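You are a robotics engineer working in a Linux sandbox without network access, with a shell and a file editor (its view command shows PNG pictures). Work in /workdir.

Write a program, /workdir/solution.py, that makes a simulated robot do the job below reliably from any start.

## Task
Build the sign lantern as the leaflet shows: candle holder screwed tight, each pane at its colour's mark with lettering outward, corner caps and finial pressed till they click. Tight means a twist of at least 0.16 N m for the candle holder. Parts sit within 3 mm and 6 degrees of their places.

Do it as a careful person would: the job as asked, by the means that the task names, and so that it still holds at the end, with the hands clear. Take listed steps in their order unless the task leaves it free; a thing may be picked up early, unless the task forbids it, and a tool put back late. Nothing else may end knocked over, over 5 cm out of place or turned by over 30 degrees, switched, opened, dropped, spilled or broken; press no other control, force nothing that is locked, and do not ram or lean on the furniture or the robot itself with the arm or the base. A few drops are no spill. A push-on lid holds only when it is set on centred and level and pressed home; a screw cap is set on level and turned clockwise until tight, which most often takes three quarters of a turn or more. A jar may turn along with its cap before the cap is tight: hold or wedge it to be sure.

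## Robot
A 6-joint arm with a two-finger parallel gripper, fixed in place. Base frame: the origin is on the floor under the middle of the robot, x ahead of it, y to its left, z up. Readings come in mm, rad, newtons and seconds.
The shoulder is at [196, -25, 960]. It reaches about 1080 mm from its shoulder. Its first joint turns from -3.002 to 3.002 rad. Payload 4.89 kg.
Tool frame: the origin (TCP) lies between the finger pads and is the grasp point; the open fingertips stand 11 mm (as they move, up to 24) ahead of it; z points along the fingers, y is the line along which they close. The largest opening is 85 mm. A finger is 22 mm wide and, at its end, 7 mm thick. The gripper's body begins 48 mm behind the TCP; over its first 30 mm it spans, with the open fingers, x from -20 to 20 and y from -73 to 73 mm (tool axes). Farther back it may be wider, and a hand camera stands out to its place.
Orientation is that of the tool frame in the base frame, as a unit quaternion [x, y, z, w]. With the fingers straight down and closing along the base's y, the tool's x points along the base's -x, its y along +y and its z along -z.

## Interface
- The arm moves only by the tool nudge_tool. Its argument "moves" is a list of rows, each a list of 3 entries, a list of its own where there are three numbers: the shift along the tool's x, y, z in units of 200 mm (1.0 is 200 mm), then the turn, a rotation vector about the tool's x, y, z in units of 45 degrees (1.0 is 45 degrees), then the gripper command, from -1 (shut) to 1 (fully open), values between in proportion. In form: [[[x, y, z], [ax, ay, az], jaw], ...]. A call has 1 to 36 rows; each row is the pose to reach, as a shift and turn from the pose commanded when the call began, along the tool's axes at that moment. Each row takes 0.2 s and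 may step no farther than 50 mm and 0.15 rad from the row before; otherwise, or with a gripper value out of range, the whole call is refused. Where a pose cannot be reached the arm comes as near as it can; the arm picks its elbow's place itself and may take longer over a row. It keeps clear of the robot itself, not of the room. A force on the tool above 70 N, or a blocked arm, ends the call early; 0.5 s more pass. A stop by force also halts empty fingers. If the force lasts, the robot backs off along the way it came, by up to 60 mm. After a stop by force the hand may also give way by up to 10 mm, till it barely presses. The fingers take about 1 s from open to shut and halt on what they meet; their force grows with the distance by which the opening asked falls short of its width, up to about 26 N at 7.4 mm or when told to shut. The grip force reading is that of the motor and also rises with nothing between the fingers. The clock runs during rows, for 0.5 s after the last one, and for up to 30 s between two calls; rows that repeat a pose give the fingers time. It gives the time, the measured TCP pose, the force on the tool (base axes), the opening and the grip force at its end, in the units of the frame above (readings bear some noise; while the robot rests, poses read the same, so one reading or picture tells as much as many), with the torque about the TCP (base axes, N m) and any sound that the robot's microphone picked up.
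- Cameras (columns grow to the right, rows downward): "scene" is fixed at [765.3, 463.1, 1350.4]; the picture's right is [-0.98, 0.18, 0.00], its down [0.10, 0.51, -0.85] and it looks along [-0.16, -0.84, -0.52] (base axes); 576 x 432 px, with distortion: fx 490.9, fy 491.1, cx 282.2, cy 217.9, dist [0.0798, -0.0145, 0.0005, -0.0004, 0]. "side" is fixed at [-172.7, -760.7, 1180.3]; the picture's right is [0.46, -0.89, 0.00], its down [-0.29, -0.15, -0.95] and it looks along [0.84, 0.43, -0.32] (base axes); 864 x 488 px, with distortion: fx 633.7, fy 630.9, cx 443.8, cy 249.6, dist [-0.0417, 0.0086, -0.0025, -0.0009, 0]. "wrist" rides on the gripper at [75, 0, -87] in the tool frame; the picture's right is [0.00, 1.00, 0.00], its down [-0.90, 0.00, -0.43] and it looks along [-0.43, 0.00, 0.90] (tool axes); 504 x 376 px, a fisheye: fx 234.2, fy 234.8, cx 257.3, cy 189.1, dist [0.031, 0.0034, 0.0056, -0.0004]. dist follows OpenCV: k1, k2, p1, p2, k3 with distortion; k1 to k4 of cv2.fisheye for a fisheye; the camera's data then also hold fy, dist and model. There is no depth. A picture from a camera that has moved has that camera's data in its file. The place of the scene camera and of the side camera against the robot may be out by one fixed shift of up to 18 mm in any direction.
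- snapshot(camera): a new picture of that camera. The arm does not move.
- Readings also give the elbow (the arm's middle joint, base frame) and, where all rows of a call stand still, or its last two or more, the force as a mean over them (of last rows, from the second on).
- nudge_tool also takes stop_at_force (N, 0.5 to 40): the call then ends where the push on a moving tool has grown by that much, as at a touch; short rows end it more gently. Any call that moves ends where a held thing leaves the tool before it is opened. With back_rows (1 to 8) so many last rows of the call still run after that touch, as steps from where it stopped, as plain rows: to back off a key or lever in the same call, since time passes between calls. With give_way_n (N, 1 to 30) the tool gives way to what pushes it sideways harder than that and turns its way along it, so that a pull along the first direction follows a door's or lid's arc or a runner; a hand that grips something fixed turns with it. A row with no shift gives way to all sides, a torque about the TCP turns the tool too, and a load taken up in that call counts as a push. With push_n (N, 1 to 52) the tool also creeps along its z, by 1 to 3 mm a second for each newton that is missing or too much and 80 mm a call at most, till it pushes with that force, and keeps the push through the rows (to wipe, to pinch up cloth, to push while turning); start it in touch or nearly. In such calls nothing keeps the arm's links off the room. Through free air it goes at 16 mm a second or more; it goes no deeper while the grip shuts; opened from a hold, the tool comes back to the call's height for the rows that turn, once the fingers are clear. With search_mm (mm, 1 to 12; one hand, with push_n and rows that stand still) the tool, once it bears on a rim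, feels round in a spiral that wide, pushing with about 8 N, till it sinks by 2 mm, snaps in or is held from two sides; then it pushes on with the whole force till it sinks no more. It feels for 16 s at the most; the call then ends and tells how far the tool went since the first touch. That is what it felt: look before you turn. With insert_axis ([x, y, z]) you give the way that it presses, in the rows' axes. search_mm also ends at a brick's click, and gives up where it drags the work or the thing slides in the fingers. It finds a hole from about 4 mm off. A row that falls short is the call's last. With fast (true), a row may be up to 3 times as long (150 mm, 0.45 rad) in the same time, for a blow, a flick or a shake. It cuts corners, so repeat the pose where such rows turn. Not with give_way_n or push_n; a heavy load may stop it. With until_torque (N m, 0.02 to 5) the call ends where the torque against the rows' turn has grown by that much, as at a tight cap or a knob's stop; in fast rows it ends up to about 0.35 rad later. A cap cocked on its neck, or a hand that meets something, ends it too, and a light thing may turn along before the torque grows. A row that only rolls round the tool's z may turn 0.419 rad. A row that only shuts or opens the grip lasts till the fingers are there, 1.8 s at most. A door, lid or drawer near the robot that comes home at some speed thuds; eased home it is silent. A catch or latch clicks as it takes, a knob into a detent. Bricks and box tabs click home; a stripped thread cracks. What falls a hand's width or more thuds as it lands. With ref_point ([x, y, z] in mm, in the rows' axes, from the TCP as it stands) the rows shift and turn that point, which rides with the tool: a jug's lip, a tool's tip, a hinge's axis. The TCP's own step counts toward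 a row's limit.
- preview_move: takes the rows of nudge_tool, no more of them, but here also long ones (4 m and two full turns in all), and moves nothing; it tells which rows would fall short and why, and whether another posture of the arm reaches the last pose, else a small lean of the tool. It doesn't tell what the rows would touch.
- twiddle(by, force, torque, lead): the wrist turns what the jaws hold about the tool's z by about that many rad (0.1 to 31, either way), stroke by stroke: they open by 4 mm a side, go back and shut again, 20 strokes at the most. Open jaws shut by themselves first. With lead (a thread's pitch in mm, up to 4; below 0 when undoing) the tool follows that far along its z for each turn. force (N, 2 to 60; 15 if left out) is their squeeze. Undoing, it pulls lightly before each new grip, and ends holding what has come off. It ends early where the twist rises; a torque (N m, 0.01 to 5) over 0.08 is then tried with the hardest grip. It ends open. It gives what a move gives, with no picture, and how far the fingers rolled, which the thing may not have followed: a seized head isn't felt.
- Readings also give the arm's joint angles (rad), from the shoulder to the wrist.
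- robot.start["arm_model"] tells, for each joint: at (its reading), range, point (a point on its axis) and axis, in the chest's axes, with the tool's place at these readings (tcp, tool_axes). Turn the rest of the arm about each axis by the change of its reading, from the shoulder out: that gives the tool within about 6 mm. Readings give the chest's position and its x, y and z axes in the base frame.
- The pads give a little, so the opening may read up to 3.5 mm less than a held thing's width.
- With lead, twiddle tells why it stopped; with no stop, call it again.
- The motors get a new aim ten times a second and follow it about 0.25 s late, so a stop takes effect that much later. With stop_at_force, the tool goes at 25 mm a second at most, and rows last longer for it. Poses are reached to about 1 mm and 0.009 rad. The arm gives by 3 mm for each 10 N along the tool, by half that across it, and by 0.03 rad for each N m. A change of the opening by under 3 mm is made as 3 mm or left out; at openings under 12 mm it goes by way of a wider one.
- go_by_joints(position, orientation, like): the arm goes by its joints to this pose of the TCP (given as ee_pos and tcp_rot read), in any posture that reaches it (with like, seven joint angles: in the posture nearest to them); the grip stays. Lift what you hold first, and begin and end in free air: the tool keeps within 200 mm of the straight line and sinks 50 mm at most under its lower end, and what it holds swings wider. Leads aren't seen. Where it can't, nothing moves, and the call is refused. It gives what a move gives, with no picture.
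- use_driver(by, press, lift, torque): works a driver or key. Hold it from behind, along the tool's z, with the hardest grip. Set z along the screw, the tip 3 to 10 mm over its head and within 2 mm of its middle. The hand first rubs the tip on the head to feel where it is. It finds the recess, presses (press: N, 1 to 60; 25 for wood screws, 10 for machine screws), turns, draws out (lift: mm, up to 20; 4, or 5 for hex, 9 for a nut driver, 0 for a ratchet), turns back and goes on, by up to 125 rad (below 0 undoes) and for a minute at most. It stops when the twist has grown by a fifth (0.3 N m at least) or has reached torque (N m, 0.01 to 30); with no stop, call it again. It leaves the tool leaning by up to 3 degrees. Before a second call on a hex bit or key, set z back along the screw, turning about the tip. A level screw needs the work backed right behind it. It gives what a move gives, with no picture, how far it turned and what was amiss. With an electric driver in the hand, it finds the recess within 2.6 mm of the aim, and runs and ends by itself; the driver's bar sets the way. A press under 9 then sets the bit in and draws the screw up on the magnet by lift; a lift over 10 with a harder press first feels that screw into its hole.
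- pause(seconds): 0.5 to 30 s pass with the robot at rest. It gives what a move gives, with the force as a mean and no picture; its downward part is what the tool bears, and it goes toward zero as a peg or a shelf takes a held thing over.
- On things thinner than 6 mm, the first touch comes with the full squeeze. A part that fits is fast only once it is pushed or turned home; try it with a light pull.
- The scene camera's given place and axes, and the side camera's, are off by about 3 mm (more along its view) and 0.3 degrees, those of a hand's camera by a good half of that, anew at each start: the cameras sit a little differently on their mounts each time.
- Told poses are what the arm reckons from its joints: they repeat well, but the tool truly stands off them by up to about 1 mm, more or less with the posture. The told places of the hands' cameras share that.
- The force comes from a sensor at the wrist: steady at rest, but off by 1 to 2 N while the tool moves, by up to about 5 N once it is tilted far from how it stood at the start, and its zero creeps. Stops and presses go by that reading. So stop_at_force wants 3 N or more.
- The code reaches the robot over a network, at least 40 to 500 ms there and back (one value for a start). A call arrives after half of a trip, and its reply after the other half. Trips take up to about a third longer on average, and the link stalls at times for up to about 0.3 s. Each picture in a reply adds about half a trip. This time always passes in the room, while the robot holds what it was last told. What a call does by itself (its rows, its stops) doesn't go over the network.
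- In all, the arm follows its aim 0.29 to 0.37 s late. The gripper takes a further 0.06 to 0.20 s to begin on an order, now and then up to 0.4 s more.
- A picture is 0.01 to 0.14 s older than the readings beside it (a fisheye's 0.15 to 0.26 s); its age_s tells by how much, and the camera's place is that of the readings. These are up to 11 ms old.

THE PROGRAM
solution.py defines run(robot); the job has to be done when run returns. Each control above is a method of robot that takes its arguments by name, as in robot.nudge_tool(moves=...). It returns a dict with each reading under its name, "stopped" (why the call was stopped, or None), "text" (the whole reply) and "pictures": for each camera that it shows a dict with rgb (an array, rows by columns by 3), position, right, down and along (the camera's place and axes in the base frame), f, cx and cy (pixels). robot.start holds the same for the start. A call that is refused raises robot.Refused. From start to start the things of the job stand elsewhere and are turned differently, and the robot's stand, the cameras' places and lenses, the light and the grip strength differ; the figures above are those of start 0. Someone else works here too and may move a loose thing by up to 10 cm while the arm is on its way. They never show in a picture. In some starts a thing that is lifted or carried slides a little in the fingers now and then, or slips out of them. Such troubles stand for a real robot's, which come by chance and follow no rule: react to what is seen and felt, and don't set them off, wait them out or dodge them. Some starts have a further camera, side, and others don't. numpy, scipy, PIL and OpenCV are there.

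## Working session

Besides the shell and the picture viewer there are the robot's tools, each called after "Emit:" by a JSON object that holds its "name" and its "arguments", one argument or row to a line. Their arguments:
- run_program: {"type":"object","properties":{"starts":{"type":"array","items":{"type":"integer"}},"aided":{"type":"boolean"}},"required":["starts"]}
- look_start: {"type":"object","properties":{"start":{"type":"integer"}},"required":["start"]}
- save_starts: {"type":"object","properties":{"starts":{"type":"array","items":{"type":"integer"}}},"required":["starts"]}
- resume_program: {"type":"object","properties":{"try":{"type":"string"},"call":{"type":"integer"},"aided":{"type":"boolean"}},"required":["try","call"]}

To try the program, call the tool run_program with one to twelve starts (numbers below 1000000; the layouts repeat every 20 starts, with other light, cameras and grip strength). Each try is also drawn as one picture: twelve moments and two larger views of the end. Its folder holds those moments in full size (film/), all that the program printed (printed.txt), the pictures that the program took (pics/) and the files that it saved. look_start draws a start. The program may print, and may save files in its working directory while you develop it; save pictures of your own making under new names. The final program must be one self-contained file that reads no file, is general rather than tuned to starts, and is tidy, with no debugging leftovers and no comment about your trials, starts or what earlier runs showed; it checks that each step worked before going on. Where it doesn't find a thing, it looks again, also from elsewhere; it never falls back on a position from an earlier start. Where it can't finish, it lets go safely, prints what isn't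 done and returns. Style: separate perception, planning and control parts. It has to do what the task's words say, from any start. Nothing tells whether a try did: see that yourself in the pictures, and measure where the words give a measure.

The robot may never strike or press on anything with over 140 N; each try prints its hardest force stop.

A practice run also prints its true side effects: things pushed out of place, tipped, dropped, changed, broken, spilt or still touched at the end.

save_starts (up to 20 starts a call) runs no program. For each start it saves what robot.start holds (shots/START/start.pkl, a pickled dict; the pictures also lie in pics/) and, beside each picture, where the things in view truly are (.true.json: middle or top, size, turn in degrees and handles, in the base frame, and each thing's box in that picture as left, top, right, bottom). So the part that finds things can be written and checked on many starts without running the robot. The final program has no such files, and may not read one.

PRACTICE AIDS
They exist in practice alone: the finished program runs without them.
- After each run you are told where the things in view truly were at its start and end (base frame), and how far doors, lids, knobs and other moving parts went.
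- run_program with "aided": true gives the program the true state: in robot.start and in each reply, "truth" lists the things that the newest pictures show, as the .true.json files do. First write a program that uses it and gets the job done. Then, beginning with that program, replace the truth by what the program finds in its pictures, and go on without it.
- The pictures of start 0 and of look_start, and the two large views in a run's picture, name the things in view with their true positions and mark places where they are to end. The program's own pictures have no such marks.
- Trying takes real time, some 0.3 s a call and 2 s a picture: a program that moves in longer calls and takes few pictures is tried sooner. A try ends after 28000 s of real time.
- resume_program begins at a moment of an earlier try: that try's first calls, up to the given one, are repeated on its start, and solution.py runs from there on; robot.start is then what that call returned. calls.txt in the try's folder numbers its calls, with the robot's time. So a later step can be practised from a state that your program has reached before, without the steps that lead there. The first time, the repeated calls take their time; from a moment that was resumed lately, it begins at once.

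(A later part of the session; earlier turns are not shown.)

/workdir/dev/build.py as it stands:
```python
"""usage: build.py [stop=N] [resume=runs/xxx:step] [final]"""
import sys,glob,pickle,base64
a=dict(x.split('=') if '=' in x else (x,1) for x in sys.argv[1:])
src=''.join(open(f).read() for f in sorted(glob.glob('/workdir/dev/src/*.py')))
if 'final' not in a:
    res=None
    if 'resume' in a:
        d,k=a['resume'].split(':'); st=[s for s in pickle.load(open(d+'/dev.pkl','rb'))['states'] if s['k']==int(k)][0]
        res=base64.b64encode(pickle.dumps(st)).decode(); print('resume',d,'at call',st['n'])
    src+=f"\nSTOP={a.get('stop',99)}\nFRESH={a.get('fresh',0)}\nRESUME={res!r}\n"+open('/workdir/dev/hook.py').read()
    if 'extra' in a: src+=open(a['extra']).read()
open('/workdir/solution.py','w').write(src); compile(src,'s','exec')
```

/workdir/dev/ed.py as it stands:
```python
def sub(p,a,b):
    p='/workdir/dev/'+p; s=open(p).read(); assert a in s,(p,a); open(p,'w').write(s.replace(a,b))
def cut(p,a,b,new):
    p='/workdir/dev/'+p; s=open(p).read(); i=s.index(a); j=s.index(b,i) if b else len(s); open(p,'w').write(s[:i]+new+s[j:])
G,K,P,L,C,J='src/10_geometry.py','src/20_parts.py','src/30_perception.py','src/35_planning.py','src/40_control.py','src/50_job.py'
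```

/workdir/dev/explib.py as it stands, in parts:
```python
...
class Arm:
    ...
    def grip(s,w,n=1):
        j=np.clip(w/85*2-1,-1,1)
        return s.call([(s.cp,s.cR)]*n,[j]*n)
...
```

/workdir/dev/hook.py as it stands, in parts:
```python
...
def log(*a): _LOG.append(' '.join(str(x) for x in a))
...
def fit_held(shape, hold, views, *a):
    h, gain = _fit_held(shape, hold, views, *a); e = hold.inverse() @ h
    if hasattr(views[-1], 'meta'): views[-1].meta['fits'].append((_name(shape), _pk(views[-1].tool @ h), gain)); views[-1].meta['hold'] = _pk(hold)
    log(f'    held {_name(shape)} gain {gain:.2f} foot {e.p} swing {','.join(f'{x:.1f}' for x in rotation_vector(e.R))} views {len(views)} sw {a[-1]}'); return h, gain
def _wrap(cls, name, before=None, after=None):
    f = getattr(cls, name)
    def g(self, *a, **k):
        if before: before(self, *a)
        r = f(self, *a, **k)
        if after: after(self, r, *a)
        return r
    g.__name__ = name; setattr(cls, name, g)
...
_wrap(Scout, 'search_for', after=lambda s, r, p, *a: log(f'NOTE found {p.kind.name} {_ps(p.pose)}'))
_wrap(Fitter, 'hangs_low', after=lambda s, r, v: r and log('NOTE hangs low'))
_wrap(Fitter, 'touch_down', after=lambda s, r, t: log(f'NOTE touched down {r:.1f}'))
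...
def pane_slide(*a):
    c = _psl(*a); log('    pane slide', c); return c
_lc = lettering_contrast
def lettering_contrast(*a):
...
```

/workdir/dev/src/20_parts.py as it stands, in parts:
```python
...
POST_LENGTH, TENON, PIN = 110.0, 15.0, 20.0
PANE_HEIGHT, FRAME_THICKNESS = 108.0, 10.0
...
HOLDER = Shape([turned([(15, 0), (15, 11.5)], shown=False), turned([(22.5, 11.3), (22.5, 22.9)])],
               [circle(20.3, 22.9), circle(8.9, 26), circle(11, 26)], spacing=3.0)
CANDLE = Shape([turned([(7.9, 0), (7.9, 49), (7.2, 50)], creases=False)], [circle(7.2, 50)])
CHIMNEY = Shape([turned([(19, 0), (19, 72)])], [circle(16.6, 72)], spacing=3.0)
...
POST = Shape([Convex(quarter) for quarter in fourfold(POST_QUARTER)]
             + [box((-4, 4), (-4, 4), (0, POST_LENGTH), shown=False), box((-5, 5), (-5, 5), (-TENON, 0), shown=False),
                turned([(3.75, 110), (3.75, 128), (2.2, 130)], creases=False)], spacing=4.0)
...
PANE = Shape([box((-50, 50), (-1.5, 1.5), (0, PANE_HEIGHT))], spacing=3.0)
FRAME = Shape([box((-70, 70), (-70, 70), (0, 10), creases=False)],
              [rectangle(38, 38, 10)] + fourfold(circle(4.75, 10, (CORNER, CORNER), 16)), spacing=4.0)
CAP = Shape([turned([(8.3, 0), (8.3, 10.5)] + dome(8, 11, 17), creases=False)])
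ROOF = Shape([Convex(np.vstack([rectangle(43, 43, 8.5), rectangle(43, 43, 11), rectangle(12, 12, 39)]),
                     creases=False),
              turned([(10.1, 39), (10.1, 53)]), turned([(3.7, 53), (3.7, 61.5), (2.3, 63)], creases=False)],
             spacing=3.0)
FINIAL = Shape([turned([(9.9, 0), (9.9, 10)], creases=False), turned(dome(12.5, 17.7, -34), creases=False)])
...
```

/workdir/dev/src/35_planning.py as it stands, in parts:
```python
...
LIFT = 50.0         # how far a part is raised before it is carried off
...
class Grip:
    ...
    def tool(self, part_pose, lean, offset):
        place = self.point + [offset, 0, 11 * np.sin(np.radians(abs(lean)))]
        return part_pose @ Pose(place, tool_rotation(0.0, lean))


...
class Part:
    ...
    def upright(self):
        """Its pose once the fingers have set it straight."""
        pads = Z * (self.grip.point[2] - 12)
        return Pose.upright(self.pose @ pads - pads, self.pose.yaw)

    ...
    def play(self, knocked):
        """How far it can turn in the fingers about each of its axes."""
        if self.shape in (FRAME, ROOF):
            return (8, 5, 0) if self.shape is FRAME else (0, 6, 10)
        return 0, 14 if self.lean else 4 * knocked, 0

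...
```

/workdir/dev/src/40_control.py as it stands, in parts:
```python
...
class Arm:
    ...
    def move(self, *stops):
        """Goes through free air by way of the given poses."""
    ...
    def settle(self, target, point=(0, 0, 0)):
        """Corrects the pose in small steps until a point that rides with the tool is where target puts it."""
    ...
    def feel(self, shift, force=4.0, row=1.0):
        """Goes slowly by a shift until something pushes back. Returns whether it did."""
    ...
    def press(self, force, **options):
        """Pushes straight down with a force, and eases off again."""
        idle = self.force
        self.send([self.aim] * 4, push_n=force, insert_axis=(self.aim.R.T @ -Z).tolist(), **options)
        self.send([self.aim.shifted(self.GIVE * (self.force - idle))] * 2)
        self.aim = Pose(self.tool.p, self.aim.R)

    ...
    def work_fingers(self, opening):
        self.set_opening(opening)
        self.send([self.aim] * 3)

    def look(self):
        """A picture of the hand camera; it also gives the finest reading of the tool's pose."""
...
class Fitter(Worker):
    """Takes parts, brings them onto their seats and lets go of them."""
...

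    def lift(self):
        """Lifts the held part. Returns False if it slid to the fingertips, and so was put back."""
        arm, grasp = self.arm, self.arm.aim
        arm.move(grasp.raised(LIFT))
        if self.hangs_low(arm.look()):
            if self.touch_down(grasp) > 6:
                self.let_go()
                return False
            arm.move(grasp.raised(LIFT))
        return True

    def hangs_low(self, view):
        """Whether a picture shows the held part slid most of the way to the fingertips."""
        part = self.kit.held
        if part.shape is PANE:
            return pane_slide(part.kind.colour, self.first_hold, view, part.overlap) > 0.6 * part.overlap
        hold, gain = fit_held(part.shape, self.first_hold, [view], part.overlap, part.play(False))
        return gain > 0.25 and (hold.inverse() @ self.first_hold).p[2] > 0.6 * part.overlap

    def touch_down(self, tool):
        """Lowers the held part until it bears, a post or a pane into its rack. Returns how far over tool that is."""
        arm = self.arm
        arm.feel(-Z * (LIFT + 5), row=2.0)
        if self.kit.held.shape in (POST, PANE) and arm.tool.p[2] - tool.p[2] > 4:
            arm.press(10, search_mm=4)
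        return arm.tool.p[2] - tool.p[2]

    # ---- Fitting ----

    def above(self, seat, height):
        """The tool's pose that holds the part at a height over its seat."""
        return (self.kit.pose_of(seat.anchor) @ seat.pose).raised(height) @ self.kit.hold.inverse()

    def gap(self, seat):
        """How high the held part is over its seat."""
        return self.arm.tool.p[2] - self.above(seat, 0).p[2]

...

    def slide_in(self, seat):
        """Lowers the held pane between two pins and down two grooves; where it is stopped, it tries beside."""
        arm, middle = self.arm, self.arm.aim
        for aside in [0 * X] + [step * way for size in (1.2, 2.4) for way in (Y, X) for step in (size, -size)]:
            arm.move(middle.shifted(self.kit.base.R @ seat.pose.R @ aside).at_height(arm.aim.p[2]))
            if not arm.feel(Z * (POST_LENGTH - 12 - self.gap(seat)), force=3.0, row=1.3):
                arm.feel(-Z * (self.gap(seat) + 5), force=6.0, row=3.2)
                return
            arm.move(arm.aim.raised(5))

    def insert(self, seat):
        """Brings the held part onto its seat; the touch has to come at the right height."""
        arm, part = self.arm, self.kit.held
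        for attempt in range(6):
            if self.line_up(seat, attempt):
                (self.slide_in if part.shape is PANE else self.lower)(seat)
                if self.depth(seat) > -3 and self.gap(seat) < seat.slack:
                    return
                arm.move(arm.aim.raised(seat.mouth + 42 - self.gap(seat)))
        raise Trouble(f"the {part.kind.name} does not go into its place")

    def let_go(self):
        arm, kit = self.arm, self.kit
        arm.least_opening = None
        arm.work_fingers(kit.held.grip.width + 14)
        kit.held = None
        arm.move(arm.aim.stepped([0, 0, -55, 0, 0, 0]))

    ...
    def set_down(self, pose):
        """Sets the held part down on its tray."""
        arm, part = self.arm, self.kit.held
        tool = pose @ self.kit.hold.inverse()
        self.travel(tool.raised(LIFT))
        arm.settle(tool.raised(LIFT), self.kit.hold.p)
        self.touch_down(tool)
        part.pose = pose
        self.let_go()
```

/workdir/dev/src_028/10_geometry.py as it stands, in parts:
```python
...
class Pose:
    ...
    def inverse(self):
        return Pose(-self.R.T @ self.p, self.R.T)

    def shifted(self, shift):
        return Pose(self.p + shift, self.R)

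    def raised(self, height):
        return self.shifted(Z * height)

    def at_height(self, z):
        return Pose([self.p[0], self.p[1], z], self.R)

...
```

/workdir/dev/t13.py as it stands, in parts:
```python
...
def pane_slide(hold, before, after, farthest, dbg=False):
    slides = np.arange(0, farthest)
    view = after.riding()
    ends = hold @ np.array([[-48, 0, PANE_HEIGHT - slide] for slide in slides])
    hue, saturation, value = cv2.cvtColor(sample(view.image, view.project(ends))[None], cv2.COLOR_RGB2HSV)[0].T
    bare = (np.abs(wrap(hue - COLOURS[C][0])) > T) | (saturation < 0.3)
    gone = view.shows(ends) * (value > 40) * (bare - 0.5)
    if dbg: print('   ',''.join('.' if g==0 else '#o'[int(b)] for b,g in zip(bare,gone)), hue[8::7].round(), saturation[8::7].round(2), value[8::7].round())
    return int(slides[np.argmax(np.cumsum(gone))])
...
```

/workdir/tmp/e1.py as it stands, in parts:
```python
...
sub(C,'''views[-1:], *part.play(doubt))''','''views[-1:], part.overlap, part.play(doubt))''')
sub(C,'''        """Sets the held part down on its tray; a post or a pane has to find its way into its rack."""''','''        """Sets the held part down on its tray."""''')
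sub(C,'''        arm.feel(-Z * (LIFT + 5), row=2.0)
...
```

```bash
cd /workdir && for s in 501 502 503 504; do echo == $s; awk '/pane$/{p=1} /top frame$/{p=0} p' runs/031_start$s/log.txt | grep -E "staged|touch_down.feel|search_mm" | sed -E 's/\{.*\} //; s/ r=.* w=/ w=/; s/mean force: \[[^]]*\]//' | cut -c1-200; done; awk '/==== 9 /,0' runs/031_start501/log.txt | grep "#450" | cut -c200-600
```

```text
== 501
NOTE staged slide 31
#390 touch_down.feel n=28 t=829.6 p=[371.5, -731.1, 859.4] w=2.8/28.3 stopped in row 12: force
#391 touch_down.press n=4 t=847.0 p=[372.9, -729.6, 859.2] w=3.2/28.2  | the tool went since the first touch: [1.6, 1.3, -0.4]
NOTE staged slide 26
#449 touch_down.feel n=28 t=965.5 p=[309.1, -671.0, 875.2] w=2.8/27.7 stopped in row 5: force
#450 touch_down.press n=4 t=982.8 p=[305.8, -669.6, 873.5] w=3.2/28.4  | the tool went since the first touch: [-3.6, 1.3, -1.5]
== 502
NOTE staged slide 31
#384 touch_down.feel n=28 t=867.8 p=[470.1, -538.5, 857.8] w=2.8/30.9 stopped in row 12: force
#385 touch_down.press n=4 t=885.2 p=[472.7, -537.4, 857.4] w=2.8/31.7  | the tool went since the first touch: [2.6, 1.3, -0.5]
NOTE staged slide 26
#438 touch_down.feel n=28 t=1007.0 p=[406.0, -480.6, 853.1] w=2.8/30.6 stopped in row 15: force
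#439 touch_down.press n=4 t=1024.3 p=[405.7, -479.6, 852.5] w=2.8/31.2  | the tool went since the first touch: [-0.2, 0.4, -0.5]
NOTE staged slide 33
#492 touch_down.feel n=28 t=1139.8 p=[500.5, -567.8, 860.1] w=2.8/31.1 stopped in row 11: force
#493 touch_down.press n=4 t=1157.3 p=[501.1, -568.6, 859.6] w=3.1/31.2  | the tool went since the first touch: [0.4, -0.5, -0.5]
NOTE staged slide 0
#547 touch_down.feel n=28 t=1274.1 p=[435.7, -509.1, 847.6] w=2.8/31.0 stopped in row 18: force
#548 touch_down.press n=4 t=1278.3 p=[435.8, -509.9, 827.3] w=2.8/31.1  | the tool went since the first touch: [0.0, -0.7, -20.0] | stopped in row 4: it sank and bears again, or is held from two sides
== 503
NOTE staged slide 31
#407 touch_down.feel n=28 t=866.5 p=[437.3, -573.0, 859.0] w=2.9/29.5 stopped in row 12: force
#408 touch_down.press n=4 t=883.9 p=[438.3, -572.2, 858.6] w=3.2/29.9  | the tool went since the first touch: [1.2, 0.6, -0.5]
NOTE staged slide 26
NOTE staged slide 33
#489 touch_down.feel n=28 t=1049.0 p=[465.5, -603.5, 860.4] w=2.9/30.3 stopped in row 11: force
#490 touch_down.press n=4 t=1066.3 p=[468.6, -602.1, 860.0] w=2.9/30.2  | the tool went since the first touch: [3.1, 1.2, -0.4]
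NOTE staged slide 0
#539 touch_down.feel n=28 t=1169.8 p=[404.6, -541.8, 829.0] w=2.9/29.6 stopped in row 28: force
== 504
NOTE staged slide 31
#367 touch_down.feel n=28 t=756.6 p=[292.1, -661.7, 859.2] w=2.9/29.8 stopped in row 12: force
#368 touch_down.press n=4 t=774.0 p=[291.9, -662.1, 858.8] w=3.2/30.3  | the tool went since the first touch: [-0.2, -0.3, -0.3]
NOTE staged slide 26
#421 touch_down.feel n=28 t=877.5 p=[228.9, -603.0, 854.3] w=2.9/31.0 stopped in row 15: force
#422 touch_down.press n=4 t=894.8 p=[230.9, -601.1, 854.2] w=2.9/30.0  | the tool went since the first touch: [2.0, 1.8, -0.4]
NOTE staged slide 33
#473 touch_down.feel n=28 t=991.4 p=[322.1, -689.7, 860.8] w=2.9/29.7 stopped in row 11: force
#474 touch_down.press n=4 t=1008.7 p=[323.1, -685.2, 861.6] w=3.2/30.5  | the tool went since the first touch: [1.1, 4.6, 0.7]
NOTE staged slide 0
#524 touch_down.feel n=28 t=1112.1 p=[259.5, -630.9, 828.1] w=2.9/30.1 stopped in row 28: force
force: [0.52, -0.8, 6.19] | the tool went since the first touch: [-3.6, 1.3, -1.5]
```

```bash
cd /workdir && cat > tmp/e2.py <<'E'
import sys; sys.path.insert(0,'/workdir/dev')
from ed import *
cut(C,'    def lift(self):','    # ---- Fitting ----','''    def lift(self):
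        """Lifts the held part. Returns False if it slid towards the fingertips, and so was put back."""
        arm, part, grasp = self.arm, self.kit.held, self.arm.aim
        arm.move(grasp.raised(LIFT))
        slide = self.slide_seen(arm.look())
        if slide > 0.6 * part.overlap:
            if self.probe(part.pose.R, grasp.p[2] + slide + 8) and arm.feel(-13 * Z):
                self.let_go()
                return False
            arm.move(grasp.raised(LIFT))
        return True

    def slide_seen(self, view):
        """How far a picture shows the held part to have slid down in the fingers."""
        part = self.kit.held
        if part.shape is PANE:
            return pane_slide(part.kind.colour, self.first_hold, view, part.overlap)
        hold, gain = fit_held(part.shape, self.first_hold, [view], part.overlap, part.play(False))
        return (hold.inverse() @ self.first_hold).p[2] if gain > 0.25 else 0.0

    def probe(self, axes, height):
        """Lowers the tool to a height; where it is stopped, it tries beside. Returns whether it got there."""
        arm, middle = self.arm, self.arm.aim
        for aside in [0 * X] + [step * way for size in (1.2, 2.4) for way in (Y, X) for step in (size, -size)]:
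            arm.move(middle.shifted(axes @ aside).at_height(arm.aim.p[2]))
            if not arm.feel(Z * (height - arm.tool.p[2]), force=3.0, row=1.3):
                return True
            arm.move(arm.aim.raised(5))
        return False

''')
cut(C,'    def slide_in(self, seat):','    def insert(','''    def slide_in(self, seat):
        """Lowers the held pane between two pins and down two grooves."""
        if self.probe(self.kit.base.R @ seat.pose.R, self.above(seat, POST_LENGTH - 12).p[2]):
            self.arm.feel(-Z * (self.gap(seat) + 5), force=6.0, row=3.2)

''')
sub(C,'''        """Sets the held part down on its tray."""''','''        """Sets the held part down on its tray; a post or a pane has to find its way into its rack."""''')
sub(C,'''        self.touch_down(tool)
''','''        arm.feel(-Z * (LIFT + 5), row=2.0)
        if part.shape in (POST, PANE) and arm.tool.p[2] - tool.p[2] > 4:
            arm.press(10, search_mm=4)
''')
cut('hook.py',"_wrap(Fitter, 'hangs_low'",'_lc = lettering','''_wrap(Fitter, 'slide_seen', after=lambda s, r, v: log(f'{"NOTE" if r > 5 else "   "} slide seen {r:.1f}'))
_wrap(Fitter, 'lift', after=lambda s, r: r or log('NOTE put back'))
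''')
E
python tmp/e2.py && cat > dev/x_slide.py <<'E'
_lift = Fitter.lift; _seen = set()
def _lf(self):
    arm, part = self.arm, self.kit.held
    if id(part) in _seen: return _lift(self)
    _seen.add(id(part)); n = len(_seen); grasp = arm.aim
    s = {PANE: (27, 26, 29, 0)[n % 4], POST: (27, 30, 0, 36)[n % 4], CANDLE: 25, CHIMNEY: 35, HOLDER: 14, FRAME: 10, ROOF: 0, CAP: 0, FINIAL: 0}[part.shape]
    log(f'NOTE staged slide {s}')
    if s:
        keep, arm.least_opening = arm.least_opening, None
        arm.work_fingers(part.grip.width + 10); arm.move(arm.aim.raised(s)); arm.work_fingers(0); arm.least_opening = keep
        arm.move(grasp.raised(LIFT)); arm.aim = grasp
        arm.move = lambda *a: (arm.__dict__.pop('move'), setattr(arm, 'aim', grasp.raised(LIFT)))
    elif part.shape in (PANE, POST, ROOF, FINIAL):
        self.slide_seen = lambda view: (self.__dict__.pop('slide_seen'), 0.9 * part.overlap)[1]
    return _lift(self)
Fitter.lift = _lf
E
python dev/build.py extra=dev/x_slide.py
```

```text
(no output)
```

Emit:
{"name": "run_program", "arguments": {
  "starts": [501,505,506,508]
}}

```text
start 501: the program ran to its end; ended at 1622 s after 818 calls; force stops 0; side effects: none; picture: runs/032_start501/film.png
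truly, at the start (base frame, mm): sign lantern base middle [542.0, -452.0, 751.0], turned -138.0 degrees; sign candle middle [383.0, -544.0, 759.0], turned -134.0 degrees; glass chimney middle [490.0, -646.0, 770.0], turned -134.0 degrees; lantern post middle [850.0, -269.0, 807.0], turned -137.0 degrees; lantern post middle [805.0, -311.0, 807.0], turned -137.0 degrees; lantern post middle [759.0, -353.0, 807.0], turned -137.0 degrees; lantern post middle [714.0, -395.0, 807.0], turned -137.0 degrees; green lantern pane middle [341.0, -702.0, 788.0], turned -134.0 degrees; orange lantern pane middle [403.0, -761.0, 788.0], turned -134.0 degrees; blue lantern pane middle [310.0, -672.0, 788.0], turned -134.0 degrees; yellow lantern pane middle [372.0, -732.0, 788.0], turned -134.0 degrees; lantern top frame middle [705.0, -183.0, 747.0], turned -137.0 degrees; lantern roof middle [251.0, -616.0, 765.0], turned -134.0 degrees; candle holder middle [432.0, -590.0, 747.0], turned -134.0 degrees; corner cap middle [571.0, -229.0, 743.0], turned -137.0 degrees; corner cap middle [606.0, -267.0, 743.0], turned -137.0 degrees
truly, at the end (base frame, mm): sign lantern base middle [542.0, -452.0, 751.0], turned -138.0 degrees; sign candle middle [542.0, -452.0, 800.0], turned -127.0 degrees; glass chimney middle [542.0, -453.0, 811.0], turned -123.0 degrees; lantern post middle [548.0, -374.0, 816.0], turned -138.0 degrees; lantern post middle [620.0, -457.0, 816.0], turned 132.0 degrees; lantern post middle [465.0, -447.0, 816.0], turned -139.0 degrees; lantern post middle [537.0, -530.0, 816.0], turned 130.0 degrees; green lantern pane middle [507.0, -410.0, 812.0], turned -139.0 degrees; orange lantern pane middle [501.0, -489.0, 812.0], turned -49.0 degrees; blue lantern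 pane middle [579.0, -494.0, 812.0], turned 41.0 degrees; yellow lantern pane middle [584.0, -416.0, 812.0], turned 131.0 degrees; lantern top frame middle [542.0, -452.0, 873.0], turned 131.0 degrees; lantern roof middle [542.0, -453.0, 902.0], turned -139.0 degrees; candle holder middle [542.0, -452.0, 774.0], turned 41.0 degrees; corner cap middle [620.0, -457.0, 888.0], turned -127.0 degrees; corner cap middle [465.0, -447.0, 888.0], turned -157.0 degrees
The candle holder has slipped out of the fingers.
The lantern is built.

start 505: the program ran to its end; ended at 1893 s after 791 calls; force stops 0; side effects: none; picture: runs/032_start505/film.png
truly, at the start (base frame, mm): sign lantern base middle [569.0, -272.0, 751.0], turned -132.0 degrees; sign candle middle [409.0, -358.0, 759.0], turned -135.0 degrees; glass chimney middle [512.0, -463.0, 770.0], turned -135.0 degrees; lantern post middle [887.0, -88.0, 807.0], turned -131.0 degrees; lantern post middle [847.0, -135.0, 807.0], turned -131.0 degrees; lantern post middle [806.0, -182.0, 807.0], turned -131.0 degrees; lantern post middle [766.0, -229.0, 807.0], turned -131.0 degrees; green lantern pane middle [362.0, -515.0, 788.0], turned -135.0 degrees; orange lantern pane middle [423.0, -576.0, 788.0], turned -135.0 degrees; blue lantern pane middle [332.0, -484.0, 788.0], turned -135.0 degrees; yellow lantern pane middle [393.0, -545.0, 788.0], turned -135.0 degrees; lantern top frame middle [734.0, -18.0, 747.0], turned -131.0 degrees; lantern roof middle [275.0, -426.0, 765.0], turned -135.0 degrees; candle holder middle [456.0, -406.0, 747.0], turned -135.0 degrees; corner cap middle [605.0, -79.0, 743.0], turned -131.0 degrees; corner cap middle [645.0, -113.0, 743.0], turned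 -131.0 degrees
truly, at the end (base frame, mm): sign lantern base middle [569.0, -271.0, 751.0], turned -132.0 degrees; sign candle middle [568.0, -271.0, 800.0], turned -117.0 degrees; glass chimney middle [568.0, -271.0, 811.0], turned -117.0 degrees; lantern post middle [647.0, -266.0, 816.0], turned 138.0 degrees; lantern post middle [574.0, -349.0, 816.0], turned 137.0 degrees; lantern post middle [564.0, -193.0, 816.0], turned 139.0 degrees; lantern post middle [491.0, -275.0, 816.0], turned -132.0 degrees; green lantern pane middle [527.0, -234.0, 812.0], turned -132.0 degrees; orange lantern pane middle [532.0, -312.0, 812.0], turned -41.0 degrees; blue lantern pane middle [610.0, -307.0, 812.0], turned 49.0 degrees; yellow lantern pane middle [606.0, -229.0, 812.0], turned 138.0 degrees; lantern top frame middle [569.0, -271.0, 873.0], turned 138.0 degrees; lantern roof middle [569.0, -271.0, 902.0], turned -132.0 degrees; candle holder middle [569.0, -271.0, 774.0], turned 57.0 degrees; corner cap middle [574.0, -349.0, 888.0], turned -129.0 degrees; corner cap middle [564.0, -193.0, 888.0], turned -140.0 degrees
The roof has slipped out of the fingers.
The lantern is built.

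start 506: the program ran to its end; ended at 1589 s after 735 calls; force stops 0; side effects: none; picture: runs/032_start506/film.png
truly, at the start (base frame, mm): sign lantern base middle [591.0, -232.0, 751.0], turned -135.0 degrees; sign candle middle [433.0, -324.0, 759.0], turned -131.0 degrees; glass chimney middle [544.0, -420.0, 770.0], turned -131.0 degrees; lantern post middle [914.0, -82.0, 807.0], turned -142.0 degrees; lantern post middle [865.0, -119.0, 807.0], turned -142.0 degrees; lantern post middle [816.0, -157.0, 807.0], turned -142.0 degrees; lantern post middle [767.0, -195.0, 807.0], turned -142.0 degrees; green lantern pane middle [400.0, -484.0, 788.0], turned -131.0 degrees; orange lantern pane middle [465.0, -540.0, 788.0], turned -131.0 degrees; blue lantern pane middle [367.0, -456.0, 788.0], turned -131.0 degrees; yellow lantern pane middle [432.0, -512.0, 788.0], turned -131.0 degrees; lantern top frame middle [777.0, 18.0, 747.0], turned -142.0 degrees; lantern roof middle [325.0, -385.0, 765.0], turned -106.0 degrees; candle holder middle [484.0, -368.0, 747.0], turned -131.0 degrees; corner cap middle [639.0, -16.0, 743.0], turned -142.0 degrees; corner cap middle [671.0, -58.0, 743.0], turned -142.0 degrees
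truly, at the end (base frame, mm): sign lantern base middle [591.0, -232.0, 751.0], turned -135.0 degrees; sign candle middle [591.0, -231.0, 800.0], turned -115.0 degrees; glass chimney middle [592.0, -231.0, 811.0], turned -115.0 degrees; lantern post middle [669.0, -232.0, 816.0], turned 135.0 degrees; lantern post middle [514.0, -232.0, 816.0], turned -133.0 degrees; lantern post middle [591.0, -154.0, 816.0], turned 136.0 degrees; lantern post middle [592.0, -310.0, 816.0], turned 135.0 degrees; green lantern pane middle [553.0, -193.0, 812.0], turned -135.0 degrees; orange lantern pane middle [553.0, -271.0, 812.0], turned -45.0 degrees; blue lantern pane middle [631.0, -270.0, 812.0], turned 45.0 degrees; yellow lantern pane middle [630.0, -193.0, 812.0], turned 135.0 degrees; lantern top frame middle [591.0, -233.0, 873.0], turned 135.0 degrees; lantern roof middle [591.0, -232.0, 902.0], turned -135.0 degrees; candle holder middle [591.0, -232.0, 774.0], turned 68.0 degrees; corner cap middle [669.0, -232.0, 888.0], turned -124.0 degrees; corner cap middle [514.0, -232.0, 888.0], turned -173.0 degrees
The orange pane has slipped out of the fingers.
The lantern is built.

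start 508: the program ran to its end; ended at 938 s after 468 calls; force stops 0; side effects: none; picture: runs/032_start508/film.png
truly, at the start (base frame, mm): sign lantern base middle [600.0, -427.0, 751.0], turned -142.0 degrees; sign candle middle [416.0, -494.0, 759.0], turned -135.0 degrees; glass chimney middle [520.0, -598.0, 770.0], turned -135.0 degrees; lantern post middle [884.0, -236.0, 807.0], turned -135.0 degrees; lantern post middle [840.0, -280.0, 807.0], turned -135.0 degrees; lantern post middle [796.0, -324.0, 807.0], turned -135.0 degrees; lantern post middle [752.0, -368.0, 807.0], turned -135.0 degrees; green lantern pane middle [370.0, -650.0, 788.0], turned -135.0 degrees; orange lantern pane middle [431.0, -711.0, 788.0], turned -135.0 degrees; blue lantern pane middle [340.0, -620.0, 788.0], turned -135.0 degrees; yellow lantern pane middle [401.0, -681.0, 788.0], turned -135.0 degrees; lantern top frame middle [735.0, -156.0, 747.0], turned -135.0 degrees; lantern roof middle [282.0, -562.0, 765.0], turned -135.0 degrees; candle holder middle [463.0, -541.0, 747.0], turned -135.0 degrees; corner cap middle [603.0, -207.0, 743.0], turned -135.0 degrees; corner cap middle [640.0, -244.0, 743.0], turned -135.0 degrees
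truly, at the end (base frame, mm): sign lantern base middle [600.0, -427.0, 751.0], turned -142.0 degrees; sign candle middle [599.0, -427.0, 800.0], turned -112.0 degrees; glass chimney middle [600.0, -428.0, 811.0], turned -127.0 degrees; lantern post middle [677.0, -436.0, 816.0], turned 128.0 degrees; lantern post middle [591.0, -504.0, 816.0], turned 129.0 degrees; lantern post middle [610.0, -350.0, 816.0], turned 128.0 degrees; lantern post middle [523.0, -418.0, 816.0], turned -142.0 degrees; green lantern pane middle [370.0, -650.0, 788.0], turned -135.0 degrees; orange lantern pane middle [431.0, -711.0, 788.0], turned -135.0 degrees; blue lantern pane middle [638.0, -560.0, 757.0], turned 42.0 degrees; yellow lantern pane middle [643.0, -392.0, 812.0], turned 129.0 degrees; lantern top frame middle [735.0, -156.0, 747.0], turned -135.0 degrees; lantern roof middle [282.0, -562.0, 765.0], turned -135.0 degrees; candle holder middle [600.0, -427.0, 774.0], turned 10.0 degrees; corner cap middle [603.0, -207.0, 743.0], turned -135.0 degrees; corner cap middle [640.0, -244.0, 743.0], turned -135.0 degrees
The post has slipped out of the fingers.
The blue pane has slipped out of the fingers.
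Stopped at blue pane: the blue pane was not found standing anywhere. Not done: blue pane, orange pane, green pane, top frame, corner cap 1, corner cap 2, corner cap 3, corner cap 4, roof, finial.
```

```bash
cd /workdir && python dev/build.py final; for s in 501 505 506 508; do echo == $s; grep -E "^====|NOTE|probe.feel" runs/032_start$s/log.txt | awk '/^====/{printf "\n%s %s %s:",$3,$4,$5; next}/probe.feel/{printf /stopped/?" X":" o"; next}{sub(/NOTE /,""); sub(/\[.*/,""); printf " | %s",$0}' | grep -v "cap\|finding"; echo; done
```

```text
== 501

candle holder : | staged slide 14 | found candle holder 
candle  : | staged slide 25 | slide seen 25.5 o | put back | found candle 
chimney  : | staged slide 35 | slide seen 34.5 o | put back | found chimney 
post 1 : | staged slide 27 | slide seen 26.8 o | put back | found post 
post 2 : | staged slide 30 | slide seen 29.8 o | put back | found post  | slide seen 10.0
post 3 : | staged slide 0 o
post 4 : | staged slide 36 | slide seen 36.2 o | put back | found post 
yellow pane : | staged slide 27 | slide seen 23.0 X o | put back | found yellow pane  o
blue pane : | staged slide 26 | slide seen 23.0 X X X X X o | put back | found blue pane  o
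orange pane : | staged slide 29 | slide seen 26.0 o | put back | found orange pane  o
green pane : | staged slide 0 o o
top frame : | staged slide 10 | slide seen 10.0 o | put back | found top frame 
roof  : | found roof  | staged slide 0 o
finial  : | staged slide 0 o

== 505

candle holder : | staged slide 14 | slide seen 14.8 o | put back | found candle holder 
candle  : | staged slide 25 | slide seen 25.2 o | put back | found candle 
chimney  : | staged slide 35 | slide seen 34.2 o | put back | found chimney 
post 1 : | staged slide 27 | slide seen 26.8 o | put back | found post 
post 2 : | staged slide 30 | slide seen 29.7 o | put back | found post 
post 3 : | staged slide 0 o
post 4 : | staged slide 36 | slide seen 35.0 o | put back | found post 
yellow pane : | staged slide 27 | slide seen 23.0 X o | put back | found yellow pane  o
blue pane : | staged slide 26 | slide seen 23.0 X X o | put back | found blue pane  o
orange pane : | staged slide 29 | slide seen 25.0 o | put back | found orange pane  o
green pane : | staged slide 0 o o
top frame : | staged slide 10 | slide seen 9.5 o | put back | found top frame 
roof  : | staged slide 0 | found roof  o
finial  : | staged slide 0 o

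== 506

candle holder : | staged slide 14 | slide seen 13.0 o | put back | found candle holder 
candle  : | staged slide 25 | slide seen 26.0 o | put back | found candle 
chimney  : | staged slide 35 | slide seen 34.8 o | put back | found chimney 
post 1 : | staged slide 27 | slide seen 27.0 o | put back | found post 
post 2 : | staged slide 30 | slide seen 29.7 o | put back | found post 
post 3 : | staged slide 0 o
post 4 : | staged slide 36 | slide seen 35.2 o | put back | found post 
yellow pane : | staged slide 27 | slide seen 23.0 X X X X X X X X X o
blue pane : | staged slide 26 | slide seen 22.0 o
orange pane : | staged slide 29 | found orange pane  o
green pane : | staged slide 0 o o
top frame : | staged slide 10 | slide seen 9.3 o | put back | found top frame 
roof  : | staged slide 0 o
finial  : | staged slide 0 o

== 508

candle holder : | staged slide 14 | slide seen 14.7 o | put back | found candle holder 
candle  : | staged slide 25 | slide seen 24.5 o | put back | found candle 
chimney  : | staged slide 35 | slide seen 35.0 o | put back | found chimney 
post 1 : | staged slide 27 | found post 
post 2 : | staged slide 30 | slide seen 28.8 o | put back | found post 
post 3 : | staged slide 0 o
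post 4 : | staged slide 36 | slide seen 35.2 o | put back | found post 
yellow pane : | staged slide 27 | slide seen 23.0 X o | put back | found yellow pane  o
blue pane : | staged slide 26 | slide seen 22.0
```

```bash
cd /workdir && awk '/==== 9 /,0' runs/032_start508/log.txt | sed -n '/staged/,$p' | head -22 | cut -c1-250; echo; awk '/==== 8 /,/==== 9 /' runs/032_start506/log.txt | grep -E "fit PANE|probe.feel|work_fingers" | cut -c1-170 | head -18
```

```text
NOTE staged slide 26
#441 _lf.work_fingers n=3  t=872.3 p=[340.1, -618.3, 828.3] r=45.6/0.2,0.2 F=[0.1, 0.2, -0.2] T=[-0.03, 0.0, 0.03] w=12.8/0.0 mean force: [0.6, -0.18, -0.06]
#442 _lf.move n=5  t=874.0 p=[340.3, -618.3, 854.2] r=45.6/0.2,0.2 F=[0.2, 0.7, -1.1] T=[-0.11, 0.01, 0.01] w=12.8/0.0 
#443 _lf.work_fingers n=3  t=875.7 p=[340.4, -618.4, 854.2] r=45.5/0.2,0.1 F=[0.8, 0.4, -1.4] T=[-0.18, -0.01, -0.03] w=3.2/20.1 mean force: [0.35, 0.42, -1.29]
#444 _lf.move n=5  t=877.4 p=[340.5, -618.3, 878.1] r=45.6/0.2,0.2 F=[0.6, 0.4, -1.6] T=[-0.07, 0.08, 0.01] w=2.8/19.8 
#445 LOOK 123 take._lf.lift [ 340.5 -618.3  878.4]
NOTE slide seen 22.0
    took lean 0 offset 0
#446 travel.move n=30  t=884.5 p=[612.5, -504.7, 1025.0] r=207.0/-0.3,-0.3 F=[-0.2, 0.3, -0.7] T=[-0.07, -0.06, 0.01] w=0.0/20.5 heard: thud | stopped in row 30: the held thing left the tool; the commanded pose is now the measured one
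#447 do.work_fingers n=3  t=886.2 p=[612.4, -504.7, 1025.0] r=207.0/-0.3,-0.3 F=[-0.4, 0.2, -0.6] T=[-0.05, -0.08, 0.01] w=15.9/0.1 mean force: [-0.5, 0.34, -0.67]
#448 do.move n=6  t=888.1 p=[612.1, -504.6, 1075.0] r=207.0/-0.3,-0.3 F=[0.6, 0.2, -0.8] T=[-0.03, 0.07, 0.0] w=15.9/0.0 
#449 travel.move n=31  t=895.0 p=[619.1, -457.6, 940.4] r=82.7/-2.6,-21.6 F=[0.4, -0.8, -0.2] T=[0.12, 0.03, -0.03] w=15.9/0.1 
#450 LOOK 124 scan.look_around.look_at [ 619.3 -457.4  940.5]
#451 travel.move n=18  t=899.5 p=[629.2, -519.3, 944.9] r=137.7/2.0,-2.0 F=[0.2, 0.6, 0.1] T=[-0.08, 0.03, 0.01] w=15.9/0.0 
#452 LOOK 125 scan.look_around.look_at [ 629.4 -519.2  945.1]
#453 travel.move n=19  t=904.2 p=[566.2, -515.0, 940.7] r=192.7/21.5,4.6 F=[0.9, 0.0, -0.5] T=[-0.05, 0.09, 0.04] w=15.9/0.1 
#454 LOOK 126 scan.look_around.look_at [ 566.  -515.3  940.9]
#455 travel.move n=27  t=911.0 p=[421.7, -516.3, 975.3] r=65.2/-9.1,-20.0 F=[0.9, -0.3, -0.2] T=[0.07, 0.11, -0.06] w=15.9/0.1 
#456 LOOK 127 scan.look_around.look_at [ 421.5 -515.5  975.1]
#457 travel.move n=19  t=915.7 p=[399.8, -590.0, 984.3] r=119.9/1.6,-2.7 F=[0.5, 0.5, -0.2] T=[-0.09, 0.05, 0.01] w=15.9/0.1 
#458 LOOK 128 scan.look_around.look_at [ 399.7 -589.8  984.4]
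#459 travel.move n=19  t=920.4 p=[324.7, -571.8, 975.2] r=175.0/21.7,-1.9 F=[1.8, 0.0, -0.7] T=[-0.06, 0.2, 0.02] w=15.9/0.1 

    fit PANE [ 433.6 -511.7  733.4] yaw 49.0 tilt 1.2 sup 0.92/323 d=[-0.09, 3.31, 0.0] r=[0.7 0.8 0.8]
    fit PANE [ 434.1 -513.4  733.4] yaw -131.2 tilt 1.7 sup 0.86/138 d=[0.41, -1.7, 0.03] r=[-0.4 -0.4 -0.2]
    fit PANE [ 433.7 -511.9  733.4] yaw -130.8 tilt 1.1 sup 0.83/460 d=[0.05, -0.11, 0.0] r=[0.  0.  0.2]
#391 try_to_take.work_fingers n=3  t=863.0 p=[433.1, -511.2, 828.4] r=229.3/0.2,-0.3 F=[2.7, -1.9, -0.1] T=[-0.2, -0.11, 0.01] w=2.7/39.1 mean force: [2.04, -1.4, 0.06]
#393 _lf.work_fingers n=3  t=865.1 p=[432.2, -511.2, 828.5] r=229.4/-0.1,-0.2 F=[0.1, 0.5, 0.2] T=[-0.03, 0.03, -0.01] w=12.9/0.1 mean force: [0.71, -0.01, 0.07]
#395 _lf.work_fingers n=3  t=868.7 p=[432.2, -510.5, 855.0] r=229.4/-0.1,-0.2 F=[0.9, -0.3, -0.8] T=[-0.05, 0.01, -0.02] w=3.1/38.8 mean force: [0.66, 0.05, -0.66]
#399 probe.feel n=15 {'stop_at_force': 3.0} t=874.0 p=[432.5, -510.8, 874.9] r=229.4/-0.2,-0.2 F=[0.3, 0.0, 0.0] T=[0.01, 0.04, -0.02] w=2.7/39.0 stopped in row 6: force
#402 probe.feel n=16 {'stop_at_force': 3.0} t=879.8 p=[432.4, -510.6, 875.1] r=229.4/-0.2,-0.2 F=[0.5, 0.1, 0.4] T=[0.0, 0.08, -0.01] w=2.7/39.2 stopped in row 6: force
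#405 probe.feel n=16 {'stop_at_force': 3.0} t=885.7 p=[432.1, -508.6, 875.1] r=229.3/-0.1,-0.2 F=[0.4, 0.0, 0.1] T=[0.04, 0.05, 0.0] w=2.7/39.7 stopped in row 6: force
#408 probe.feel n=16 {'stop_at_force': 3.0} t=891.6 p=[431.4, -511.2, 875.1] r=229.4/-0.2,-0.2 F=[0.3, 0.7, 0.2] T=[-0.08, 0.05, 0.0] w=2.7/38.6 stopped in row 7: force
#411 probe.feel n=17 {'stop_at_force': 3.0} t=897.5 p=[433.4, -508.5, 875.1] r=229.4/-0.2,-0.2 F=[0.5, 0.1, 0.3] T=[0.02, 0.06, 0.0] w=2.7/39.7 stopped in row 6: force
#414 probe.feel n=16 {'stop_at_force': 3.0} t=903.6 p=[433.9, -510.5, 875.1] r=229.3/-0.1,-0.2 F=[0.4, 0.5, 0.4] T=[-0.05, 0.06, 0.0] w=2.7/38.9 stopped in row 7: force
#417 probe.feel n=17 {'stop_at_force': 3.0} t=909.6 p=[430.6, -508.2, 875.0] r=229.3/-0.1,-0.2 F=[0.4, 0.2, 0.2] T=[0.01, 0.08, -0.01] w=2.7/38.7 stopped in row 7: force
#420 probe.feel n=17 {'stop_at_force': 3.0} t=915.5 p=[431.0, -511.8, 875.5] r=229.4/-0.2,-0.2 F=[0.4, 0.3, 0.3] T=[-0.02, 0.07, 0.0] w=2.7/38.8 stopped in row 6: force
#423 probe.feel n=16 {'stop_at_force': 3.0} t=921.3 p=[433.8, -507.9, 875.1] r=229.3/-0.2,-0.2 F=[0.7, 0.7, 0.7] T=[-0.06, 0.12, 0.0] w=2.7/38.3 stopped in row 6: force
#435 probe.feel n=32 {'stop_at_force': 3.0} t=950.5 p=[630.7, -192.6, 950.2] r=135.0/0.0,-0.3 F=[0.7, 0.3, -0.6] T=[0.0, 0.12, 0.0] w=2.7/39.5 
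#437 let_go.work_fingers n=3  t=958.1 p=[630.9, -192.2, 879.4] r=135.0/-0.2,-0.2 F=[0.4, 0.5, 0.7] T=[-0.02, 0.07, 0.0] w=16.8/0.0 mean force: [0.49, 0.3, 0.55]
    fit PANE [ 630.2 -192.2  758.1] yaw 134.6 tilt 0.0 sup 1.00/65 d=[-0.2, 0.84, 0.71] r=[ 0.   0.  -0.1]
```

```bash
cd /workdir && cat > tmp/e3.py <<'E'
import sys; sys.path.insert(0,'/workdir/dev')
from ed import *
cut(C,'    def lift(self):','    def slide_seen','''    def lift(self):
        """Lifts the held part. Returns False if it slid towards the fingertips, and so was put back."""
        arm, part, grasp = self.arm, self.kit.held, self.arm.aim
        arm.move(grasp.raised(LIFT))
        slide = self.slide_seen(arm.look())
        if slide > 0.45 * part.overlap:
            straightened = part.upright.p - part.pose.p
            arm.settle(part.grasp.raised(LIFT).shifted(-straightened))
            if self.probe(part.pose.R, grasp.p[2] + slide + 8) and arm.feel(-13 * Z):
                self.let_go()
                return False
            arm.move(arm.aim.at_height(grasp.p[2] + LIFT))
        return True

''')
sub(P,'[[-48, 0, PANE_HEIGHT - slide]','[[-49.5, 0, PANE_HEIGHT - slide]')
sub('x_slide.py','PANE: (27, 26, 29, 0)','PANE: (27, 21, 24, 0)')
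sub('x_slide.py','POST: (27, 30, 0, 36)[n % 4], CANDLE: 25, CHIMNEY: 35, HOLDER: 14, FRAME: 10, ROOF: 0, CAP: 0, FINIAL: 0','POST: (21, 0, 0, 24)[n % 4], CANDLE: 16, CHIMNEY: 21, HOLDER: 11, FRAME: 8, ROOF: 0, CAP: 0, FINIAL: 0')
sub('x_slide.py','0.9 * part.overlap','(0.5, 0.9)[n % 2] * part.overlap')
E
python tmp/e3.py && sed -i 's/\[\[-48, 0/[[-49.5, 0/; s/saturation < 0.3/saturation < 0.25/' dev/t13.py && python dev/t13.py 22 | tail -3 && python dev/build.py extra=dev/x_slide.py stop=13
```

```text
152 [144   0   0   0   2   2   0   1   0   0   0   0   0   0   0   0   0   0   0   0   0   0   0   0   0   0   1   0   0   0   0   0   0   0   0   0   2]
    ......ooooooooo.....ooooooooooooo#### [ 19.  17.  13. 181.  52.] [0.61 0.62 0.03 0.25 0.84] [ 97.  38.  89. 124. 171.]
32
```

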